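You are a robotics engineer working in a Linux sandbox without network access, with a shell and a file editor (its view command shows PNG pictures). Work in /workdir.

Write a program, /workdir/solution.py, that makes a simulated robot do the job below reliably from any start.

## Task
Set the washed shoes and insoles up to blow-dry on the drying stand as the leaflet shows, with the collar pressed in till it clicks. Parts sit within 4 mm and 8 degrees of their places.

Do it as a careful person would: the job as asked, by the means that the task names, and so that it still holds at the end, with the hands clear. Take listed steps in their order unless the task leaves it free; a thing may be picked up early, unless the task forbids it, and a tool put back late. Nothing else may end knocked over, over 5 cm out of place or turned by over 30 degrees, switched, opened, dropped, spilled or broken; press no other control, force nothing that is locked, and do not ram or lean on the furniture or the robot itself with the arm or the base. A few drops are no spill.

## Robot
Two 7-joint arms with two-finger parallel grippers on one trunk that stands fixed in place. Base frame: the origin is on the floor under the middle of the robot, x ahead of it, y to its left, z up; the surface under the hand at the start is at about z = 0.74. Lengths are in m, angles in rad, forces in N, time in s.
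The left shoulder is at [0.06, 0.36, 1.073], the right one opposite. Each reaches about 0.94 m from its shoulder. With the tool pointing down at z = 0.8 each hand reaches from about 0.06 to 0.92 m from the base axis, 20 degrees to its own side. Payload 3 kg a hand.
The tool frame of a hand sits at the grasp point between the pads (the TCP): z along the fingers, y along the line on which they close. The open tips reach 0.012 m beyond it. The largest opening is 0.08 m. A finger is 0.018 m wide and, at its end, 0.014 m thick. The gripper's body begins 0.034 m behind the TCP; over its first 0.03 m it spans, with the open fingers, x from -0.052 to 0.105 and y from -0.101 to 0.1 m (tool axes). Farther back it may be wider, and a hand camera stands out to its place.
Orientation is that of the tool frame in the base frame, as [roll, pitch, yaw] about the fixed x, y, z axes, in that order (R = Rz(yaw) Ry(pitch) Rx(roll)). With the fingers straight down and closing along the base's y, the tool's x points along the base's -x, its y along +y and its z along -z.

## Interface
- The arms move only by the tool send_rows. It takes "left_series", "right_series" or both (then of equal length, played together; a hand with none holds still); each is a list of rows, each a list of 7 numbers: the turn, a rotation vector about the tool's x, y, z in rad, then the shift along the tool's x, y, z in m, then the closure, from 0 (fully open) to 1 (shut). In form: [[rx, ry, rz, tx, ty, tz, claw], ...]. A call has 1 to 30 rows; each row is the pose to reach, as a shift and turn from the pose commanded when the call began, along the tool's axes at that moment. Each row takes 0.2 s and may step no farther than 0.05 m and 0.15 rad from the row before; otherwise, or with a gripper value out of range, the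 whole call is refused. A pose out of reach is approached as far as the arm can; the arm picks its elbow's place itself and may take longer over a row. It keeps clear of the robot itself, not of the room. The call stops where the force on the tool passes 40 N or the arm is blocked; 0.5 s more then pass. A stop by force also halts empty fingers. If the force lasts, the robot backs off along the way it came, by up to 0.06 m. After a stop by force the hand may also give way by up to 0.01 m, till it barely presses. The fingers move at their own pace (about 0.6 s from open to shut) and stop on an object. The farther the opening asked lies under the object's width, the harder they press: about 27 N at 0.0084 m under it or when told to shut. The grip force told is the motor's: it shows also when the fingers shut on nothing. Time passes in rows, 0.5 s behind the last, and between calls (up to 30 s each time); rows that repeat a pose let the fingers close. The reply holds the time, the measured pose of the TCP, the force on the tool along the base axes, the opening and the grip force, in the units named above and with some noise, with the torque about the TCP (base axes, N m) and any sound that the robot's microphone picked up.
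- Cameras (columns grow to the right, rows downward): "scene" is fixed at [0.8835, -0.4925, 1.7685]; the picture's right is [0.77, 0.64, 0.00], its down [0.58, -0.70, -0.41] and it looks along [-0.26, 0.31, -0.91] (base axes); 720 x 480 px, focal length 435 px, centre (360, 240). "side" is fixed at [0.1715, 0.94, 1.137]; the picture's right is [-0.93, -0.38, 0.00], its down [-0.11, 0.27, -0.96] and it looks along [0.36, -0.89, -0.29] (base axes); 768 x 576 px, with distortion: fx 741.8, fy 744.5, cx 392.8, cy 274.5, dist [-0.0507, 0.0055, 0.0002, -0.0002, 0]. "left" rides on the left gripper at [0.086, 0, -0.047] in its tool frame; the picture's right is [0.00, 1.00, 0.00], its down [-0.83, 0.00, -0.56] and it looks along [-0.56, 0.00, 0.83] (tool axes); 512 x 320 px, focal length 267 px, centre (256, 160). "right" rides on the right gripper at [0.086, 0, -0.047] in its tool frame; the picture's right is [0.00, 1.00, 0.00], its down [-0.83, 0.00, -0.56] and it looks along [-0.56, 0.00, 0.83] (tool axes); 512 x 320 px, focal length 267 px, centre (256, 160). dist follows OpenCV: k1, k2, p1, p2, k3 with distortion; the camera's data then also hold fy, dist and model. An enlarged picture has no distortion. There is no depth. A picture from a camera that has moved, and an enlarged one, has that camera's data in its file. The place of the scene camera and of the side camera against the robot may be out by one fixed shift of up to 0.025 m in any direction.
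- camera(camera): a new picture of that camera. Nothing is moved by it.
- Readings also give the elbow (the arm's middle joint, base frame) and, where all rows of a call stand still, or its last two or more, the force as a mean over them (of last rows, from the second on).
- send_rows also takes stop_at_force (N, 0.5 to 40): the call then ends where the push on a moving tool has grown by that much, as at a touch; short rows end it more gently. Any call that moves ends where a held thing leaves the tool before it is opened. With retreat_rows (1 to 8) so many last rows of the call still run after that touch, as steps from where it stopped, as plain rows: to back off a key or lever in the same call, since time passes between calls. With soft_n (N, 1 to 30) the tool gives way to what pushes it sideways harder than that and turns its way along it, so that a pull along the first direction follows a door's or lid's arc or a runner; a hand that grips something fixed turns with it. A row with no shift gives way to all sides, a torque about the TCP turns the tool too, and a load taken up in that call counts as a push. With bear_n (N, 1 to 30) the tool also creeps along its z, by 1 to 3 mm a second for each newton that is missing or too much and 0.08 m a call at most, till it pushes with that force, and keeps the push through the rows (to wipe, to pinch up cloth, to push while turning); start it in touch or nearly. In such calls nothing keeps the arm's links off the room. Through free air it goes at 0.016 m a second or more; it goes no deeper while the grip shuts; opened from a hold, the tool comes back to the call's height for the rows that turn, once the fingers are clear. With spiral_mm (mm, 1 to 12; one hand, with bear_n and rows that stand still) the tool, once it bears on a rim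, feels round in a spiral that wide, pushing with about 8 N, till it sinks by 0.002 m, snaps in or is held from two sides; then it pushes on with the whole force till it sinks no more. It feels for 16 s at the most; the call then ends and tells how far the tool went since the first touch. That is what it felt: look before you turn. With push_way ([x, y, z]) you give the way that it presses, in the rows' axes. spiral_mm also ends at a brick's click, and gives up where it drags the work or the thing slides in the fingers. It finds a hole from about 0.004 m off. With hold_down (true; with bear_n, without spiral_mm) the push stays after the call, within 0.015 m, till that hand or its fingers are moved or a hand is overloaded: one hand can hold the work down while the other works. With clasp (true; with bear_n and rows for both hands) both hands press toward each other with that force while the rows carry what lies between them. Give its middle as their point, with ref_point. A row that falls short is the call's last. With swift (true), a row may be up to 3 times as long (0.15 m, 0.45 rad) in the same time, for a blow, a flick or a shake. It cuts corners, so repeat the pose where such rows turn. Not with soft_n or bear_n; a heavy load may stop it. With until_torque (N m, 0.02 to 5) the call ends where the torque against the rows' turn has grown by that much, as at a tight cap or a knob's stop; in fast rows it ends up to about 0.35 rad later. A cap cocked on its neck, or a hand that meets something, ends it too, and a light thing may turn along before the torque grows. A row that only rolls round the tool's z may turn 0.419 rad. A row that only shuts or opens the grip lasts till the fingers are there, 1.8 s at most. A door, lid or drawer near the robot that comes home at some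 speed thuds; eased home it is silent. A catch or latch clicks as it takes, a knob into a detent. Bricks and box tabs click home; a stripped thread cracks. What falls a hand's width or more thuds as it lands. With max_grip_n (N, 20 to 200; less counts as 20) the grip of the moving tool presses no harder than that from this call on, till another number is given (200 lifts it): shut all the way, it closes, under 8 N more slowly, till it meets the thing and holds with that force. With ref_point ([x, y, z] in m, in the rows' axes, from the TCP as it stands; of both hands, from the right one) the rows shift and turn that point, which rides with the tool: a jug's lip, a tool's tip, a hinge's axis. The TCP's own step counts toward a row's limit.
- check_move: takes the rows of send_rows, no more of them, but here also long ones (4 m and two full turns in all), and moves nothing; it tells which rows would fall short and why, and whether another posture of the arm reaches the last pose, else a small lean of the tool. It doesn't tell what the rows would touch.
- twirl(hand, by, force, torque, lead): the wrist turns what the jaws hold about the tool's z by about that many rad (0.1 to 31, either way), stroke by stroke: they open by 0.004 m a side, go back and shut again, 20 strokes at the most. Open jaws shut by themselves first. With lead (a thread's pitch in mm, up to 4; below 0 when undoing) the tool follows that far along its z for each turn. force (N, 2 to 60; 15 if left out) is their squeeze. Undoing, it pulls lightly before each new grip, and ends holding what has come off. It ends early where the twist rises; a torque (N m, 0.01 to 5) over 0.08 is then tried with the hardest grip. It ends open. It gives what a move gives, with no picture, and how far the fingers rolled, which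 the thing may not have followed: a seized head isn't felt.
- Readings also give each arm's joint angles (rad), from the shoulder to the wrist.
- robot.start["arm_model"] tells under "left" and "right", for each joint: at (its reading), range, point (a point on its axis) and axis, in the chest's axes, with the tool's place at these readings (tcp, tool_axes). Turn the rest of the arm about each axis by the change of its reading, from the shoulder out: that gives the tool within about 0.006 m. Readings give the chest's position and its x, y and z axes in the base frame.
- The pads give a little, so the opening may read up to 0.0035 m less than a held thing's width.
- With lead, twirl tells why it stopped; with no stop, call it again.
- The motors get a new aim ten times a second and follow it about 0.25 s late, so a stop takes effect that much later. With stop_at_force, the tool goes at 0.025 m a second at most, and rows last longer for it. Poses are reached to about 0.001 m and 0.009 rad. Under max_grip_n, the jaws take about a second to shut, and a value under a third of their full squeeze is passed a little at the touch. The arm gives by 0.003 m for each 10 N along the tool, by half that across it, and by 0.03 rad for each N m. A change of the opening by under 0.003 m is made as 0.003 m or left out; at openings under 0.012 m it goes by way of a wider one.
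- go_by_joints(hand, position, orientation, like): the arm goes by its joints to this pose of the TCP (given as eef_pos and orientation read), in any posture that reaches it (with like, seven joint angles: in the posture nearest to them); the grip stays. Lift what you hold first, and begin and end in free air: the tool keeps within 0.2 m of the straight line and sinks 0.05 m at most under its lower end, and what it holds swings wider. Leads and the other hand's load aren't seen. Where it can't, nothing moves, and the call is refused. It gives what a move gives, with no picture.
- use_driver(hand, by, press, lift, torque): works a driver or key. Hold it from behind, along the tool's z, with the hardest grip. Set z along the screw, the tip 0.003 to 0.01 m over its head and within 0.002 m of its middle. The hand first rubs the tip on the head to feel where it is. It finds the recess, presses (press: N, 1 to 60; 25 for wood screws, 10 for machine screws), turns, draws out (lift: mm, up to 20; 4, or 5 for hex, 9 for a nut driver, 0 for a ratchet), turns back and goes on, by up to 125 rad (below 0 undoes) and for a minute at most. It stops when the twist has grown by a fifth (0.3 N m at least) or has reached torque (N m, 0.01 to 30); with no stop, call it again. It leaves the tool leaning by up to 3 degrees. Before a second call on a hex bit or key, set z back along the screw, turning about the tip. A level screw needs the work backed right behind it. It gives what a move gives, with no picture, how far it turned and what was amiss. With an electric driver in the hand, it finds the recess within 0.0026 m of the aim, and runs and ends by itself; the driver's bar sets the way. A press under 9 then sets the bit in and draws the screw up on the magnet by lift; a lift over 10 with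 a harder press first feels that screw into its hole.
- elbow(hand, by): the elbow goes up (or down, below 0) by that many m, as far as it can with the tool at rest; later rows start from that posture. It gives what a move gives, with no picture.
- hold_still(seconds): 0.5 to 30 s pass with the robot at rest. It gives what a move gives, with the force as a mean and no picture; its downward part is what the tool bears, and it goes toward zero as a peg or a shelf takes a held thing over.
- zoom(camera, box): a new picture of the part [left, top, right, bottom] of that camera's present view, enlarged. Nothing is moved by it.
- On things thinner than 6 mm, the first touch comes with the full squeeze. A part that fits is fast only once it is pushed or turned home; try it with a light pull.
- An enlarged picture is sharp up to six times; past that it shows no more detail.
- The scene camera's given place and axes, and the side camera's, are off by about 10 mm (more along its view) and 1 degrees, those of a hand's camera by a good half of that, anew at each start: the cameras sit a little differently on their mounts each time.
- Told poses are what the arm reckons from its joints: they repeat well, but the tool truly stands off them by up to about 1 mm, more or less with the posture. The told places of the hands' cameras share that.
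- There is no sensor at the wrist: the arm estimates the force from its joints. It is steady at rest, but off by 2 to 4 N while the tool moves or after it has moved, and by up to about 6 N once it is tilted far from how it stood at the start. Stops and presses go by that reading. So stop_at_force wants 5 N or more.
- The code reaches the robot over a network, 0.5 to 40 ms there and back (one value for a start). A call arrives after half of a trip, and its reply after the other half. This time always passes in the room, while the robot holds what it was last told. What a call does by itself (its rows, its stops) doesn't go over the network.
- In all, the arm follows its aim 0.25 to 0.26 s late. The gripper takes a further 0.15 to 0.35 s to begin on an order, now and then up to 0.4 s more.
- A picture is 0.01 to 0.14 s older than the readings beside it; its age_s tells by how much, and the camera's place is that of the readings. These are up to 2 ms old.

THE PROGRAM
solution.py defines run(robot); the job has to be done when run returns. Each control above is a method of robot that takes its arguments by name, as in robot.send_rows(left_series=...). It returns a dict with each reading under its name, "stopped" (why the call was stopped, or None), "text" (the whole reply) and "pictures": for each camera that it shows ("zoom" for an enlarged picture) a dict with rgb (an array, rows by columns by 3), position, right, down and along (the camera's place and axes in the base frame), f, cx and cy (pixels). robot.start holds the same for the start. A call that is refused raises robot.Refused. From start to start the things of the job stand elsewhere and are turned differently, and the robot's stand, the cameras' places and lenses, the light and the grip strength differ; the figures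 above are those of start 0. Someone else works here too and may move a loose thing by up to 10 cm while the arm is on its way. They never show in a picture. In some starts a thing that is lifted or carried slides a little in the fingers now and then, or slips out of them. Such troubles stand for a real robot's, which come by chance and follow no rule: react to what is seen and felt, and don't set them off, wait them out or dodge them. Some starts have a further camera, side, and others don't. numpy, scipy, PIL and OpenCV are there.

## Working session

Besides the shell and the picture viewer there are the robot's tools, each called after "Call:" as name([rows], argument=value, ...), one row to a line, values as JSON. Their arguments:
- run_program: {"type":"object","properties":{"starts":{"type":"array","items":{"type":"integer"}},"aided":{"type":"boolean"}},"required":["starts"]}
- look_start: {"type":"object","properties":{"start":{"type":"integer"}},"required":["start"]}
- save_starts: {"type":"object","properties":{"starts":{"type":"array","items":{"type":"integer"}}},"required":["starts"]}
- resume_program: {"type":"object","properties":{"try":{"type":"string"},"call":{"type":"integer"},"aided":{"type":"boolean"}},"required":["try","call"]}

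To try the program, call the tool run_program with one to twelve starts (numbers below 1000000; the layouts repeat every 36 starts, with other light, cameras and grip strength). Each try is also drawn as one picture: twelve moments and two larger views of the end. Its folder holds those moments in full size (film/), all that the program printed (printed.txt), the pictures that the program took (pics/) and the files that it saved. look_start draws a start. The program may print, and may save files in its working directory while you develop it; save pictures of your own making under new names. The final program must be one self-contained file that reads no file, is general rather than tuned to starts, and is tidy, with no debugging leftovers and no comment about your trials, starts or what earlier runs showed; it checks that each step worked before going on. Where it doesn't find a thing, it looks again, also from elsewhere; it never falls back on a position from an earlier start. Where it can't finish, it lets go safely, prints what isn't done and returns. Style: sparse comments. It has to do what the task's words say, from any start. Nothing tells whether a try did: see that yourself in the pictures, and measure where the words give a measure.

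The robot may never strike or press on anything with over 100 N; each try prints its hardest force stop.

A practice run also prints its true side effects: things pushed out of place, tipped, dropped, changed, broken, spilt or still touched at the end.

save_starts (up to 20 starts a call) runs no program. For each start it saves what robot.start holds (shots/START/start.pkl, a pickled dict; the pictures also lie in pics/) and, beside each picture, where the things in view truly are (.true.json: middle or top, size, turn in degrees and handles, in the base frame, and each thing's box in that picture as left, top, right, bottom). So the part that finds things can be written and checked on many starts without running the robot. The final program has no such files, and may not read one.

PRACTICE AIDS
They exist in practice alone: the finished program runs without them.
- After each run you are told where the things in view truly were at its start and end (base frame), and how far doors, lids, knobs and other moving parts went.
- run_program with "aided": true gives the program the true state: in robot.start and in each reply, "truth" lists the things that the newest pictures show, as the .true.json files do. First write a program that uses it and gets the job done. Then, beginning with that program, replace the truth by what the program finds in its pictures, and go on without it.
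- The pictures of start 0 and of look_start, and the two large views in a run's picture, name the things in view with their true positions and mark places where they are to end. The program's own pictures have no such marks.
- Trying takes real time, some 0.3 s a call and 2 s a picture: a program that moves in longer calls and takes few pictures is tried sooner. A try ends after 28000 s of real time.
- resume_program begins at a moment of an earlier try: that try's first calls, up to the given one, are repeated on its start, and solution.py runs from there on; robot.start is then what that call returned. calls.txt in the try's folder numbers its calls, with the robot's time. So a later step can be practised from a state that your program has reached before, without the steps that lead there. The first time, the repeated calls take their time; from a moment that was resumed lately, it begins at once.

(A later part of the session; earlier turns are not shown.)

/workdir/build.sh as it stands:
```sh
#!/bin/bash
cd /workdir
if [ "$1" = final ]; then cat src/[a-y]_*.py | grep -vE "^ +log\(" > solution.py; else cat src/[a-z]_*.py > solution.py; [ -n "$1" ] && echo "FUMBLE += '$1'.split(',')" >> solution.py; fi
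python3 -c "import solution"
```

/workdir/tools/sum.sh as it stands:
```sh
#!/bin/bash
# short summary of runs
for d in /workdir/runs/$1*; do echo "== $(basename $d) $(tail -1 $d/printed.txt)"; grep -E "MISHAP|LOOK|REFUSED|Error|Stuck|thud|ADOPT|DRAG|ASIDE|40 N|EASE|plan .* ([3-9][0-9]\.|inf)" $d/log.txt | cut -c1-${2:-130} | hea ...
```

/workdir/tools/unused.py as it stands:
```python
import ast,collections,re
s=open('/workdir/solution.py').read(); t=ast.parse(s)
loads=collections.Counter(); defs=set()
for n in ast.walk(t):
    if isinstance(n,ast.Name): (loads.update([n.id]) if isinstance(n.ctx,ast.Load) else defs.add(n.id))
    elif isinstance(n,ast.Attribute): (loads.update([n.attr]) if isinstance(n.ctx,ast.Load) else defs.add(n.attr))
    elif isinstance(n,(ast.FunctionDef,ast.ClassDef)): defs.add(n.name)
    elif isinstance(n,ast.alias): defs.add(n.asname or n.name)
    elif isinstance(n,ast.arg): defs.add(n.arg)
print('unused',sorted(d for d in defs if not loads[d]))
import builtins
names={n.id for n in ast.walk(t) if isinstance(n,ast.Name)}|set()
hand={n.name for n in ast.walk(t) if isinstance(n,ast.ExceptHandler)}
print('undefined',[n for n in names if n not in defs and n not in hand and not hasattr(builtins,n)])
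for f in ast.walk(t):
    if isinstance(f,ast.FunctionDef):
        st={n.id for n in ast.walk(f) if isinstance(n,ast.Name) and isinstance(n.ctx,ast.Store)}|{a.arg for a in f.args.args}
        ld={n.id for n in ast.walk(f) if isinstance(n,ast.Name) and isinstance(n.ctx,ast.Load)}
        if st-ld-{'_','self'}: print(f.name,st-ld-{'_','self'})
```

Call:
run_program(starts=[342,343,344,345,346,347,348,349,350,351,352,353])

```text
start 342: the program ran to its end; ended at 891 s after 652 calls; force stops 0; side effects: none; picture: runs/091_start342/film.png
truly, at the start (base frame, m): drying stand middle [0.596, -0.043, 0.761], turned -91.0 degrees; washed green shoe middle [0.461, 0.257, 0.774], turned -72.0 degrees; washed insole middle [0.716, 0.265, 0.782], turned -90.0 degrees; pipe joiner middle [0.73, -0.448, 0.771], turned 3.0 degrees; air spout middle [0.543, -0.396, 0.768], turned 174.0 degrees; washed green shoe middle [0.604, 0.24, 0.774], turned -85.0 degrees; washed insole middle [0.756, 0.265, 0.782], turned -90.0 degrees; pipe joiner middle [0.42, 0.036, 0.771], turned -117.0 degrees; air spout middle [0.681, -0.535, 0.768], turned 155.0 degrees; scent cartridge middle [0.342, -0.158, 0.751], turned 88.0 degrees; travel hair dryer middle [0.907, -0.336, 0.761], turned 47.0 degrees; dryer collar middle [0.416, -0.42, 0.76], turned 88.0 degrees; wooden dryer holder middle [0.755, -0.342, 0.758], turned -71.0 degrees; wooden insole holder middle [0.738, 0.265, 0.76], turned -90.0 degrees; leaflet middle [0.91, 0.004, 0.873], turned -94.0 degrees
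truly, at the end (base frame, m): drying stand middle [0.595, -0.043, 0.761], turned -91.0 degrees; washed green shoe middle [0.64, 0.015, 0.786], turned -91.0 degrees; washed insole middle [0.493, 0.021, 0.784], turned -91.0 degrees; pipe joiner middle [0.638, -0.111, 0.789], turned 33.0 degrees; air spout middle [0.639, -0.071, 0.822], turned -92.0 degrees; washed green shoe middle [0.554, 0.018, 0.786], turned -92.0 degrees; washed insole middle [0.701, 0.016, 0.784], turned -91.0 degrees; pipe joiner middle [0.55, -0.109, 0.789], turned -132.0 degrees; air spout middle [0.55, -0.07, 0.822], turned -90.0 degrees; scent cartridge middle [0.592, -0.174, 0.769], turned 89.0 degrees; travel hair dryer middle [0.591, -0.219, 0.855], turned -91.0 degrees; dryer collar middle [0.592, -0.175, 0.794], turned 124.0 degrees
All parts are in place.
real 739 robot 891 calls 652 q3 0.83

start 343: the program ran to its end; ended at 854 s after 611 calls; force stops 0; side effects: none; picture: runs/091_start343/film.png
truly, at the start (base frame, m): drying stand middle [0.647, -0.052, 0.761], turned -17.0 degrees; washed green shoe middle [0.517, 0.231, 0.774], turned 86.0 degrees; washed insole middle [0.898, 0.276, 0.782], turned -104.0 degrees; pipe joiner middle [0.836, -0.41, 0.771], turned -75.0 degrees; air spout middle [0.485, -0.288, 0.768], turned 146.0 degrees; washed green shoe middle [0.667, 0.304, 0.774], turned -51.0 degrees; washed insole middle [0.937, 0.266, 0.782], turned -104.0 degrees; pipe joiner middle [0.641, -0.545, 0.771], turned 81.0 degrees; air spout middle [0.529, -0.422, 0.768], turned 40.0 degrees; scent cartridge middle [0.621, -0.434, 0.751], turned -83.0 degrees; travel hair dryer middle [0.685, -0.313, 0.762], turned 122.0 degrees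; dryer collar middle [0.703, -0.445, 0.76], turned -104.0 degrees; wooden dryer holder middle [0.838, -0.29, 0.758], turned -90.0 degrees; wooden insole holder middle [0.919, 0.271, 0.76], turned -104.0 degrees
truly, at the end (base frame, m): drying stand middle [0.647, -0.052, 0.761], turned -17.0 degrees; washed green shoe middle [0.577, -0.077, 0.786], turned -18.0 degrees; washed insole middle [0.62, 0.065, 0.784], turned -17.0 degrees; pipe joiner middle [0.699, -0.114, 0.789], turned -73.0 degrees; air spout middle [0.661, -0.102, 0.822], turned -17.0 degrees; washed green shoe middle [0.604, 0.008, 0.786], turned -17.0 degrees; washed insole middle [0.559, -0.134, 0.784], turned -17.0 degrees; pipe joiner middle [0.725, -0.03, 0.789], turned 96.0 degrees; air spout middle [0.688, -0.019, 0.822], turned -16.0 degrees; scent cartridge middle [0.772, -0.092, 0.769], turned 162.0 degrees; travel hair dryer middle [0.816, -0.105, 0.855], turned -17.0 degrees; dryer collar middle [0.773, -0.092, 0.794], turned -106.0 degrees
All parts are in place.
real 657 robot 854 calls 611 q3 0.72

start 344: the program ran to its end; ended at 848 s after 638 calls; force stops 0; side effects: none; picture: runs/091_start344/film.png
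truly, at the start (base frame, m): drying stand middle [0.66, 0.073, 0.761], turned -87.0 degrees; washed green shoe middle [0.426, 0.48, 0.774], turned 4.0 degrees; washed insole middle [0.786, 0.38, 0.782], turned -100.0 degrees; pipe joiner middle [0.447, 0.014, 0.771], turned -19.0 degrees; air spout middle [0.531, -0.283, 0.768], turned -101.0 degrees; washed green shoe middle [0.612, 0.411, 0.774], turned -85.0 degrees; washed insole middle [0.825, 0.374, 0.782], turned -100.0 degrees; pipe joiner middle [0.413, -0.102, 0.771], turned -149.0 degrees; air spout middle [0.593, -0.184, 0.768], turned -100.0 degrees; scent cartridge middle [0.481, -0.108, 0.751], turned -2.0 degrees; travel hair dryer middle [0.722, -0.22, 0.817], turned -91.0 degrees; dryer collar middle [0.637, -0.435, 0.76], turned -70.0 degrees; wooden dryer holder middle [0.723, -0.175, 0.758], turned -91.0 degrees; leaflet middle [0.91, -0.036, 0.873], turned -89.0 degrees; wooden insole holder middle [0.807, 0.377, 0.76], turned -100.0 degrees
truly, at the end (base frame, m): drying stand middle [0.66, 0.073, 0.761], turned -87.0 degrees; washed green shoe middle [0.701, 0.133, 0.786], turned -87.0 degrees; washed insole middle [0.554, 0.128, 0.784], turned -87.0 degrees; pipe joiner middle [0.619, 0.003, 0.789], turned -24.0 degrees; air spout middle [0.706, 0.048, 0.822], turned -87.0 degrees; washed green shoe middle [0.613, 0.129, 0.786], turned -87.0 degrees; washed insole middle [0.757, 0.139, 0.784], turned -87.0 degrees; pipe joiner middle [0.708, 0.008, 0.789], turned -121.0 degrees; air spout middle [0.618, 0.042, 0.822], turned -89.0 degrees; scent cartridge middle [0.667, -0.059, 0.769], turned 93.0 degrees; travel hair dryer middle [0.669, -0.104, 0.855], turned -87.0 degrees; dryer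 collar middle [0.667, -0.059, 0.794], turned -28.0 degrees
All parts are in place.
real 722 robot 848 calls 638 q3 0.61

start 345: the program ran to its end; ended at 808 s after 649 calls; force stops 0; side effects: none; picture: runs/091_start345/film.png
truly, at the start (base frame, m): drying stand middle [0.618, 0.058, 0.761], turned -93.0 degrees; washed green shoe middle [0.371, 0.267, 0.774], turned -152.0 degrees; washed insole middle [0.724, 0.357, 0.782], turned -87.0 degrees; pipe joiner middle [0.413, -0.21, 0.771], turned 35.0 degrees; air spout middle [0.556, -0.29, 0.768], turned 4.0 degrees; washed green shoe middle [0.601, 0.368, 0.774], turned -58.0 degrees; washed insole middle [0.764, 0.359, 0.782], turned -87.0 degrees; pipe joiner middle [0.313, -0.193, 0.771], turned 46.0 degrees; air spout middle [0.517, -0.199, 0.768], turned -98.0 degrees; scent cartridge middle [0.39, 0.025, 0.751], turned 5.0 degrees; travel hair dryer middle [0.719, -0.39, 0.761], turned -67.0 degrees; dryer collar middle [0.48, -0.414, 0.76], turned -128.0 degrees; wooden insole holder middle [0.745, 0.358, 0.76], turned -87.0 degrees; wooden dryer holder middle [0.738, -0.19, 0.758], turned -90.0 degrees; leaflet middle [0.904, 0.049, 0.873], turned -89.0 degrees
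truly, at the end (base frame, m): drying stand middle [0.618, 0.059, 0.761], turned -93.0 degrees; washed green shoe middle [0.577, 0.119, 0.786], turned -93.0 degrees; washed insole middle [0.517, 0.124, 0.784], turned -93.0 degrees; pipe joiner middle [0.658, -0.011, 0.789], turned 31.0 degrees; air spout middle [0.573, 0.033, 0.822], turned -93.0 degrees; washed green shoe middle [0.664, 0.116, 0.786], turned -93.0 degrees; washed insole middle [0.724, 0.114, 0.784], turned -93.0 degrees; pipe joiner middle [0.571, -0.006, 0.789], turned 98.0 degrees; air spout middle [0.66, 0.029, 0.822], turned -93.0 degrees; scent cartridge middle [0.611, -0.073, 0.769], turned 88.0 degrees; travel hair dryer middle [0.61, -0.118, 0.855], turned -92.0 degrees; dryer collar middle [0.611, -0.073, 0.794], turned -91.0 degrees
All parts are in place.
real 612 robot 808 calls 649 q3 0.72

start 346: the program ran to its end; ended at 1204 s after 890 calls; force stops 0; side effects: none; picture: runs/091_start346/film.png
truly, at the start (base frame, m): drying stand middle [0.627, 0.02, 0.761], turned -90.0 degrees; washed green shoe middle [0.417, 0.279, 0.774], turned -109.0 degrees; washed insole middle [0.739, 0.336, 0.782], turned -95.0 degrees; pipe joiner middle [0.478, -0.269, 0.772], turned -118.0 degrees; air spout middle [0.779, -0.092, 0.768], turned -82.0 degrees; washed green shoe middle [0.639, 0.34, 0.774], turned -105.0 degrees; washed insole middle [0.779, 0.332, 0.782], turned -95.0 degrees; pipe joiner middle [0.582, -0.386, 0.771], turned 61.0 degrees; air spout middle [0.411, -0.096, 0.768], turned -78.0 degrees; scent cartridge middle [0.428, -0.193, 0.751], turned 80.0 degrees; travel hair dryer middle [0.462, -0.33, 0.761], turned -23.0 degrees; dryer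 collar middle [0.835, -0.271, 0.76], turned 100.0 degrees; wooden insole holder middle [0.76, 0.334, 0.76], turned -95.0 degrees; wooden dryer holder middle [0.738, -0.24, 0.758], turned -90.0 degrees; leaflet middle [0.922, 0.011, 0.873], turned -90.0 degrees
truly, at the end (base frame, m): drying stand middle [0.627, 0.02, 0.761], turned -90.0 degrees; washed green shoe middle [0.671, 0.079, 0.786], turned -90.0 degrees; washed insole middle [0.524, 0.081, 0.784], turned -90.0 degrees; pipe joiner middle [0.584, -0.047, 0.789], turned -47.0 degrees; air spout middle [0.585, -0.008, 0.822], turned -92.0 degrees; washed green shoe middle [0.584, 0.08, 0.786], turned -90.0 degrees; washed insole middle [0.731, 0.081, 0.784], turned -90.0 degrees; pipe joiner middle [0.672, -0.047, 0.789], turned 82.0 degrees; air spout middle [0.672, -0.008, 0.822], turned -91.0 degrees; scent cartridge middle [0.628, -0.112, 0.769], turned 90.0 degrees; travel hair dryer middle [0.627, -0.157, 0.855], turned -91.0 degrees; dryer collar middle [0.627, -0.112, 0.794], turned 149.0 degrees
All parts are in place.
real 882 robot 1204 calls 890 q3 0.58

start 347: the program ran to its end; ended at 971 s after 749 calls; force stops 0; side effects: none; picture: runs/091_start347/film.png
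truly, at the start (base frame, m): drying stand middle [0.62, 0.124, 0.761], turned -89.0 degrees; washed green shoe middle [0.326, 0.188, 0.774], turned -111.0 degrees; washed insole middle [0.708, 0.431, 0.782], turned -100.0 degrees; pipe joiner middle [0.787, 0.072, 0.771], turned 145.0 degrees; air spout middle [0.539, -0.355, 0.768], turned 179.0 degrees; washed green shoe middle [0.552, 0.443, 0.774], turned -77.0 degrees; washed insole middle [0.748, 0.424, 0.782], turned -100.0 degrees; pipe joiner middle [0.437, 0.106, 0.771], turned -168.0 degrees; air spout middle [0.485, -0.262, 0.768], turned -128.0 degrees; scent cartridge middle [0.523, -0.124, 0.751], turned -5.0 degrees; travel hair dryer middle [0.803, -0.261, 0.761], turned -100.0 degrees; dryer collar middle [0.652, -0.271, 0.76], turned -70.0 degrees; wooden insole holder middle [0.73, 0.428, 0.76], turned -100.0 degrees; wooden dryer holder middle [0.734, -0.13, 0.758], turned -85.0 degrees
truly, at the end (base frame, m): drying stand middle [0.62, 0.124, 0.761], turned -89.0 degrees; washed green shoe middle [0.575, 0.182, 0.786], turned -89.0 degrees; washed insole middle [0.515, 0.182, 0.784], turned -89.0 degrees; pipe joiner middle [0.578, 0.056, 0.789], turned 99.0 degrees; air spout middle [0.576, 0.095, 0.822], turned -87.0 degrees; washed green shoe middle [0.663, 0.184, 0.786], turned -89.0 degrees; washed insole middle [0.723, 0.187, 0.784], turned -89.0 degrees; pipe joiner middle [0.666, 0.058, 0.789], turned -168.0 degrees; air spout middle [0.664, 0.097, 0.822], turned -87.0 degrees; scent cartridge middle [0.623, -0.009, 0.769], turned 91.0 degrees; travel hair dryer middle [0.624, -0.052, 0.855], turned -89.0 degrees; dryer collar middle [0.623, -0.008, 0.794], turned -49.0 degrees
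All parts are in place.
real 753 robot 971 calls 749 q3 0.79

start 348: the program ran to its end; ended at 918 s after 645 calls; force stops 0; side effects: none; picture: runs/091_start348/film.png
truly, at the start (base frame, m): drying stand middle [0.756, -0.04, 0.761], turned -85.0 degrees; washed green shoe middle [0.463, 0.337, 0.774], turned 47.0 degrees; washed insole middle [0.819, 0.299, 0.782], turned -94.0 degrees; pipe joiner middle [0.548, 0.062, 0.771], turned 63.0 degrees; air spout middle [0.502, -0.177, 0.768], turned 155.0 degrees; washed green shoe middle [0.654, 0.267, 0.774], turned -103.0 degrees; washed insole middle [0.859, 0.296, 0.782], turned -94.0 degrees; pipe joiner middle [0.846, -0.474, 0.771], turned -97.0 degrees; air spout middle [0.85, -0.394, 0.768], turned -165.0 degrees; scent cartridge middle [0.709, -0.332, 0.751], turned -50.0 degrees; travel hair dryer middle [0.668, -0.527, 0.761], turned -30.0 degrees; dryer collar middle [0.587, -0.348, 0.76], turned -135.0 degrees; wooden dryer holder middle [0.838, -0.29, 0.758], turned -90.0 degrees
truly, at the end (base frame, m): drying stand middle [0.756, -0.04, 0.761], turned -85.0 degrees; washed green shoe middle [0.707, 0.017, 0.786], turned -85.0 degrees; washed insole middle [0.851, 0.029, 0.784], turned -85.0 degrees; pipe joiner middle [0.805, -0.103, 0.789], turned 42.0 degrees; air spout middle [0.715, -0.071, 0.822], turned -86.0 degrees; washed green shoe middle [0.795, 0.023, 0.786], turned -85.0 degrees; washed insole middle [0.647, 0.013, 0.784], turned -85.0 degrees; pipe joiner middle [0.718, -0.11, 0.789], turned -29.0 degrees; air spout middle [0.802, -0.064, 0.822], turned -86.0 degrees; scent cartridge middle [0.768, -0.172, 0.769], turned -85.0 degrees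; travel hair dryer middle [0.771, -0.215, 0.855], turned -86.0 degrees; dryer collar middle [0.767, -0.171, 0.794], turned -98.0 degrees
All parts are in place.
real 737 robot 918 calls 645 q3 0.70

start 349: the program ran to its end; ended at 931 s after 674 calls; force stops 0; side effects: none; picture: runs/091_start349/film.png
truly, at the start (base frame, m): drying stand middle [0.73, -0.003, 0.761], turned -90.0 degrees; washed green shoe middle [0.476, 0.282, 0.774], turned 80.0 degrees; washed insole middle [0.825, 0.291, 0.782], turned -94.0 degrees; pipe joiner middle [0.672, -0.276, 0.771], turned -68.0 degrees; air spout middle [0.515, 0.014, 0.768], turned -72.0 degrees; washed green shoe middle [0.693, 0.325, 0.774], turned 87.0 degrees; washed insole middle [0.865, 0.288, 0.782], turned -94.0 degrees; pipe joiner middle [0.574, -0.102, 0.771], turned 74.0 degrees; air spout middle [0.58, -0.217, 0.768], turned 177.0 degrees; scent cartridge middle [0.557, -0.437, 0.751], turned -175.0 degrees; travel hair dryer middle [0.887, -0.355, 0.761], turned 57.0 degrees; dryer collar middle [0.733, -0.404, 0.76], turned -15.0 degrees; wooden dryer holder middle [0.862, -0.279, 0.758], turned -100.0 degrees; wooden insole holder middle [0.847, 0.289, 0.76], turned -94.0 degrees
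truly, at the end (base frame, m): drying stand middle [0.73, -0.003, 0.761], turned -90.0 degrees; washed green shoe middle [0.687, 0.057, 0.786], turned -90.0 degrees; washed insole middle [0.83, 0.058, 0.784], turned -90.0 degrees; pipe joiner middle [0.775, -0.07, 0.789], turned -56.0 degrees; air spout middle [0.687, -0.031, 0.822], turned -90.0 degrees; washed green shoe middle [0.773, 0.057, 0.786], turned -90.0 degrees; washed insole middle [0.627, 0.056, 0.784], turned -90.0 degrees; pipe joiner middle [0.687, -0.07, 0.789], turned 80.0 degrees; air spout middle [0.775, -0.03, 0.822], turned -89.0 degrees; scent cartridge middle [0.732, -0.135, 0.769], turned -90.0 degrees; travel hair dryer middle [0.731, -0.179, 0.855], turned -89.0 degrees; dryer collar middle [0.731, -0.135, 0.794], turned 14.0 degrees
All parts are in place.
real 752 robot 931 calls 674 q3 1.15

start 350: the program ran to its end; ended at 949 s after 715 calls; force stops 0; side effects: none; picture: runs/091_start350/film.png
truly, at the start (base frame, m): drying stand middle [0.521, 0.123, 0.761], turned 168.0 degrees; washed green shoe middle [0.461, 0.416, 0.774], turned 171.0 degrees; washed insole middle [0.732, 0.39, 0.782], turned -88.0 degrees; pipe joiner middle [0.506, -0.175, 0.771], turned -105.0 degrees; air spout middle [0.634, -0.112, 0.768], turned -90.0 degrees; washed green shoe middle [0.632, 0.452, 0.774], turned -96.0 degrees; washed insole middle [0.772, 0.391, 0.782], turned -88.0 degrees; pipe joiner middle [0.574, -0.206, 0.771], turned 71.0 degrees; air spout middle [0.744, 0.007, 0.768], turned 87.0 degrees; scent cartridge middle [0.556, -0.094, 0.751], turned -178.0 degrees; travel hair dryer middle [0.898, -0.141, 0.761], turned 47.0 degrees; dryer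 collar middle [0.704, -0.293, 0.76], turned 29.0 degrees; wooden dryer holder middle [0.723, -0.13, 0.758], turned -90.0 degrees; wooden insole holder middle [0.754, 0.39, 0.76], turned -88.0 degrees
truly, at the end (base frame, m): drying stand middle [0.521, 0.123, 0.761], turned 168.0 degrees; washed green shoe middle [0.57, 0.068, 0.786], turned 168.0 degrees; washed insole middle [0.56, 0.009, 0.784], turned 168.0 degrees; pipe joiner middle [0.446, 0.094, 0.789], turned -76.0 degrees; air spout middle [0.485, 0.087, 0.822], turned 169.0 degrees; washed green shoe middle [0.589, 0.153, 0.786], turned 168.0 degrees; washed insole middle [0.602, 0.212, 0.784], turned 168.0 degrees; pipe joiner middle [0.465, 0.18, 0.789], turned 88.0 degrees; air spout middle [0.504, 0.172, 0.822], turned 169.0 degrees; scent cartridge middle [0.391, 0.151, 0.769], turned 168.0 degrees; travel hair dryer middle [0.349, 0.16, 0.855], turned 168.0 degrees; dryer collar middle [0.392, 0.151, 0.794], turned 52.0 degrees
All parts are in place.
real 743 robot 949 calls 715 q3 0.52

start 351: the program ran to its end; ended at 1100 s after 860 calls; force stops 0; side effects: none; picture: runs/091_start351/film.png
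truly, at the start (base frame, m): drying stand middle [0.673, 0.11, 0.761], turned -90.0 degrees; washed green shoe middle [0.407, 0.336, 0.774], turned 41.0 degrees; washed insole middle [0.766, 0.415, 0.782], turned -90.0 degrees; pipe joiner middle [0.889, -0.098, 0.771], turned 47.0 degrees; air spout middle [0.451, 0.029, 0.768], turned 29.0 degrees; washed green shoe middle [0.616, 0.426, 0.774], turned -99.0 degrees; washed insole middle [0.806, 0.415, 0.782], turned -90.0 degrees; pipe joiner middle [0.459, 0.125, 0.771], turned 4.0 degrees; air spout middle [0.644, -0.138, 0.768], turned 74.0 degrees; scent cartridge middle [0.627, -0.361, 0.751], turned -120.0 degrees; travel hair dryer middle [0.796, -0.366, 0.762], turned -58.0 degrees; dryer collar middle [0.489, -0.227, 0.76], turned -31.0 degrees; wooden insole holder middle [0.788, 0.415, 0.76], turned -90.0 degrees; wooden dryer holder middle [0.788, -0.14, 0.758], turned -90.0 degrees; leaflet middle [0.966, 0.18, 0.873], turned -94.0 degrees
truly, at the end (base frame, m): drying stand middle [0.673, 0.11, 0.761], turned -90.0 degrees; washed green shoe middle [0.629, 0.169, 0.786], turned -90.0 degrees; washed insole middle [0.569, 0.17, 0.784], turned -90.0 degrees; pipe joiner middle [0.629, 0.043, 0.789], turned -56.0 degrees; air spout middle [0.717, 0.083, 0.822], turned -90.0 degrees; washed green shoe middle [0.716, 0.169, 0.786], turned -90.0 degrees; washed insole middle [0.777, 0.171, 0.784], turned -90.0 degrees; pipe joiner middle [0.718, 0.043, 0.789], turned 11.0 degrees; air spout middle [0.63, 0.083, 0.822], turned -90.0 degrees; scent cartridge middle [0.673, -0.021, 0.769], turned -90.0 degrees; travel hair dryer middle [0.673, -0.066, 0.855], turned -90.0 degrees; dryer collar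 middle [0.673, -0.022, 0.794], turned -13.0 degrees
All parts are in place.
real 792 robot 1100 calls 860 q3 0.64

start 352: the program ran to its end; ended at 927 s after 711 calls; force stops 0; side effects: none; picture: runs/091_start352/film.png
truly, at the start (base frame, m): drying stand middle [0.701, 0.172, 0.761], turned 179.0 degrees; washed green shoe middle [0.548, 0.407, 0.774], turned 6.0 degrees; washed insole middle [0.822, 0.413, 0.782], turned -92.0 degrees; pipe joiner middle [0.549, -0.154, 0.771], turned -29.0 degrees; air spout middle [0.702, -0.045, 0.768], turned -112.0 degrees; washed green shoe middle [0.74, 0.451, 0.774], turned -92.0 degrees; washed insole middle [0.862, 0.412, 0.782], turned -92.0 degrees; pipe joiner middle [0.798, -0.038, 0.771], turned 132.0 degrees; air spout middle [0.458, -0.027, 0.768], turned -88.0 degrees; scent cartridge middle [0.629, -0.195, 0.751], turned -48.0 degrees; travel hair dryer middle [0.848, -0.181, 0.817], turned -78.0 degrees; dryer collar middle [0.678, -0.319, 0.76], turned -166.0 degrees; wooden dryer holder middle [0.839, -0.137, 0.758], turned -78.0 degrees; wooden insole holder middle [0.844, 0.412, 0.76], turned -92.0 degrees
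truly, at the end (base frame, m): drying stand middle [0.701, 0.172, 0.761], turned 179.0 degrees; washed green shoe middle [0.762, 0.215, 0.786], turned 180.0 degrees; washed insole middle [0.764, 0.275, 0.784], turned 179.0 degrees; pipe joiner middle [0.635, 0.217, 0.789], turned 8.0 degrees; air spout middle [0.673, 0.129, 0.822], turned 180.0 degrees; washed green shoe middle [0.761, 0.128, 0.786], turned 179.0 degrees; washed insole middle [0.76, 0.068, 0.784], turned 179.0 degrees; pipe joiner middle [0.633, 0.129, 0.789], turned -124.0 degrees; air spout middle [0.674, 0.217, 0.822], turned 180.0 degrees; scent cartridge middle [0.569, 0.175, 0.769], turned -1.0 degrees; travel hair dryer middle [0.524, 0.176, 0.855], turned 178.0 degrees; dryer collar middle [0.569, 0.174, 0.794], turned -123.0 degrees
All parts are in place.
real 734 robot 927 calls 711 q3 0.82

start 353: the program ran to its end; ended at 829 s after 576 calls; force stops 0; side effects: none; picture: runs/091_start353/film.png
truly, at the start (base frame, m): drying stand middle [0.571, 0.066, 0.761], turned 177.0 degrees; washed green shoe middle [0.505, 0.423, 0.774], turned 141.0 degrees; washed insole middle [0.764, 0.306, 0.782], turned -90.0 degrees; pipe joiner middle [0.539, -0.334, 0.771], turned 58.0 degrees; air spout middle [0.764, -0.153, 0.768], turned -171.0 degrees; washed green shoe middle [0.664, 0.362, 0.774], turned -80.0 degrees; washed insole middle [0.804, 0.306, 0.782], turned -90.0 degrees; pipe joiner middle [0.627, -0.123, 0.771], turned 74.0 degrees; air spout middle [0.454, -0.149, 0.768], turned 8.0 degrees; scent cartridge middle [0.601, -0.189, 0.751], turned 155.0 degrees; travel hair dryer middle [0.823, -0.343, 0.761], turned 57.0 degrees; dryer collar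 middle [0.667, -0.369, 0.76], turned -106.0 degrees; wooden insole holder middle [0.786, 0.306, 0.76], turned -90.0 degrees; wooden dryer holder middle [0.788, -0.24, 0.758], turned -90.0 degrees; leaflet middle [0.938, 0.084, 0.873], turned -89.0 degrees
truly, at the end (base frame, m): drying stand middle [0.571, 0.066, 0.761], turned 177.0 degrees; washed green shoe middle [0.627, 0.019, 0.786], turned 177.0 degrees; washed insole middle [0.626, -0.041, 0.784], turned 177.0 degrees; pipe joiner middle [0.501, 0.026, 0.789], turned 135.0 degrees; air spout middle [0.54, 0.025, 0.822], turned 178.0 degrees; washed green shoe middle [0.633, 0.106, 0.786], turned 176.0 degrees; washed insole middle [0.637, 0.166, 0.784], turned 177.0 degrees; pipe joiner middle [0.506, 0.113, 0.789], turned 89.0 degrees; air spout middle [0.545, 0.111, 0.822], turned 177.0 degrees; scent cartridge middle [0.44, 0.073, 0.769], turned -3.0 degrees; travel hair dryer middle [0.395, 0.076, 0.855], turned 177.0 degrees; dryer collar middle [0.439, 0.073, 0.794], turned -61.0 degrees
All parts are in place.
real 704 robot 829 calls 576 q3 0.56
```

```bash
cd /workdir && ./build.sh final && python3 tools/unused.py; awk 'length>120' solution.py | head; wc -l solution.py; grep -n "log(\|FUMBLE\|truth\|open(\|imwrite\|pickle" solution.py | head -20; cp solution.py bak/final_src22.py
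```

```text
unused ['_', 'run']
undefined []
2382 solution.py
468:    def open(self, opening):
880:    logs = np.log(np.vstack([view.rgb[::4, ::4].reshape(-1, 3) for view in views]) + 4.0)
887:        r, g, b = (np.log(cv2.GaussianBlur(view.rgb.astype(np.float32), (0, 0), 0.8) + 4)
940:        light = 2 * np.log(sample(view.smooth, rings).mean(2))
1904:            arm.open(min(opening, step))
2059:        arm.open(0)
2064:            arm.open(opening)
2142:        giver.open(giver.grasp.opening)
2356:        arm.open(arm.gap + 14)
```

```bash
cd /workdir && tools/sum.sh 091 160 12 2>/dev/null | head -150
```

```text
== 091_start342 real 739 robot 891 calls 652 q3 0.83
[419 540s] plan dryer 46.9 3 Stop
[470 618s] MISHAP the dryer has turned too far in the fingers
== 091_start343 real 657 robot 854 calls 611 q3 0.72
[156 235s] plan insole 34.9 1 Stop
[171 258s] EASE 11.61187131372661 [-25.85   6.43  -0.  ]
[199 293s] plan insole 47.4 1 Stop
[451 614s] plan dryer 32.7 2 Stop
== 091_start344 real 722 robot 848 calls 638 q3 0.61
[429 562s] LOOK the right arm did not get there: out of reach
[433 565s] ADOPT
== 091_start345 real 612 robot 808 calls 649 q3 0.72
== 091_start346 real 882 robot 1204 calls 890 q3 0.58
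[79 134s] MISHAP the shoe is not where it was
[124 202s] MISHAP the shoe slipped out of the fingers
[170 274s] MISHAP the shoe slipped out of the fingers
[251 379s] ADOPT
[602 806s] ADOPT
== 091_start347 real 753 robot 971 calls 749 q3 0.79
[570 716s] MISHAP the dryer does not go down into its place
== 091_start348 real 737 robot 918 calls 645 q3 0.70
[97 146s] MISHAP the shoe is not where it was
[169 253s] plan insole 36.6 1 Stop
[596 817s] plan spout inf 0 []
== 091_start349 real 752 robot 931 calls 674 q3 1.15
[198 298s] LOOK the right arm did not get there: out of reach
== 091_start350 real 743 robot 949 calls 715 q3 0.52
[406 500s] plan cartridge 39.5 2 Stop
[417 520s] plan cartridge 31.5 1 Stop
[432 546s] plan cartridge 39.5 2 Stop
[559 706s] plan dryer 46.8 1 Handover
== 091_start351 real 792 robot 1100 calls 860 q3 0.64
[110 150s] MISHAP the shoe is not where it was
== 091_start352 real 734 robot 927 calls 711 q3 0.82
[123 164s] MISHAP the shoe is not where it was
== 091_start353 real 704 robot 829 calls 576 q3 0.56
[78 123s] MISHAP the shoe slipped out of the fingers
[500 688s] plan dryer 41.7 1 Handover
```

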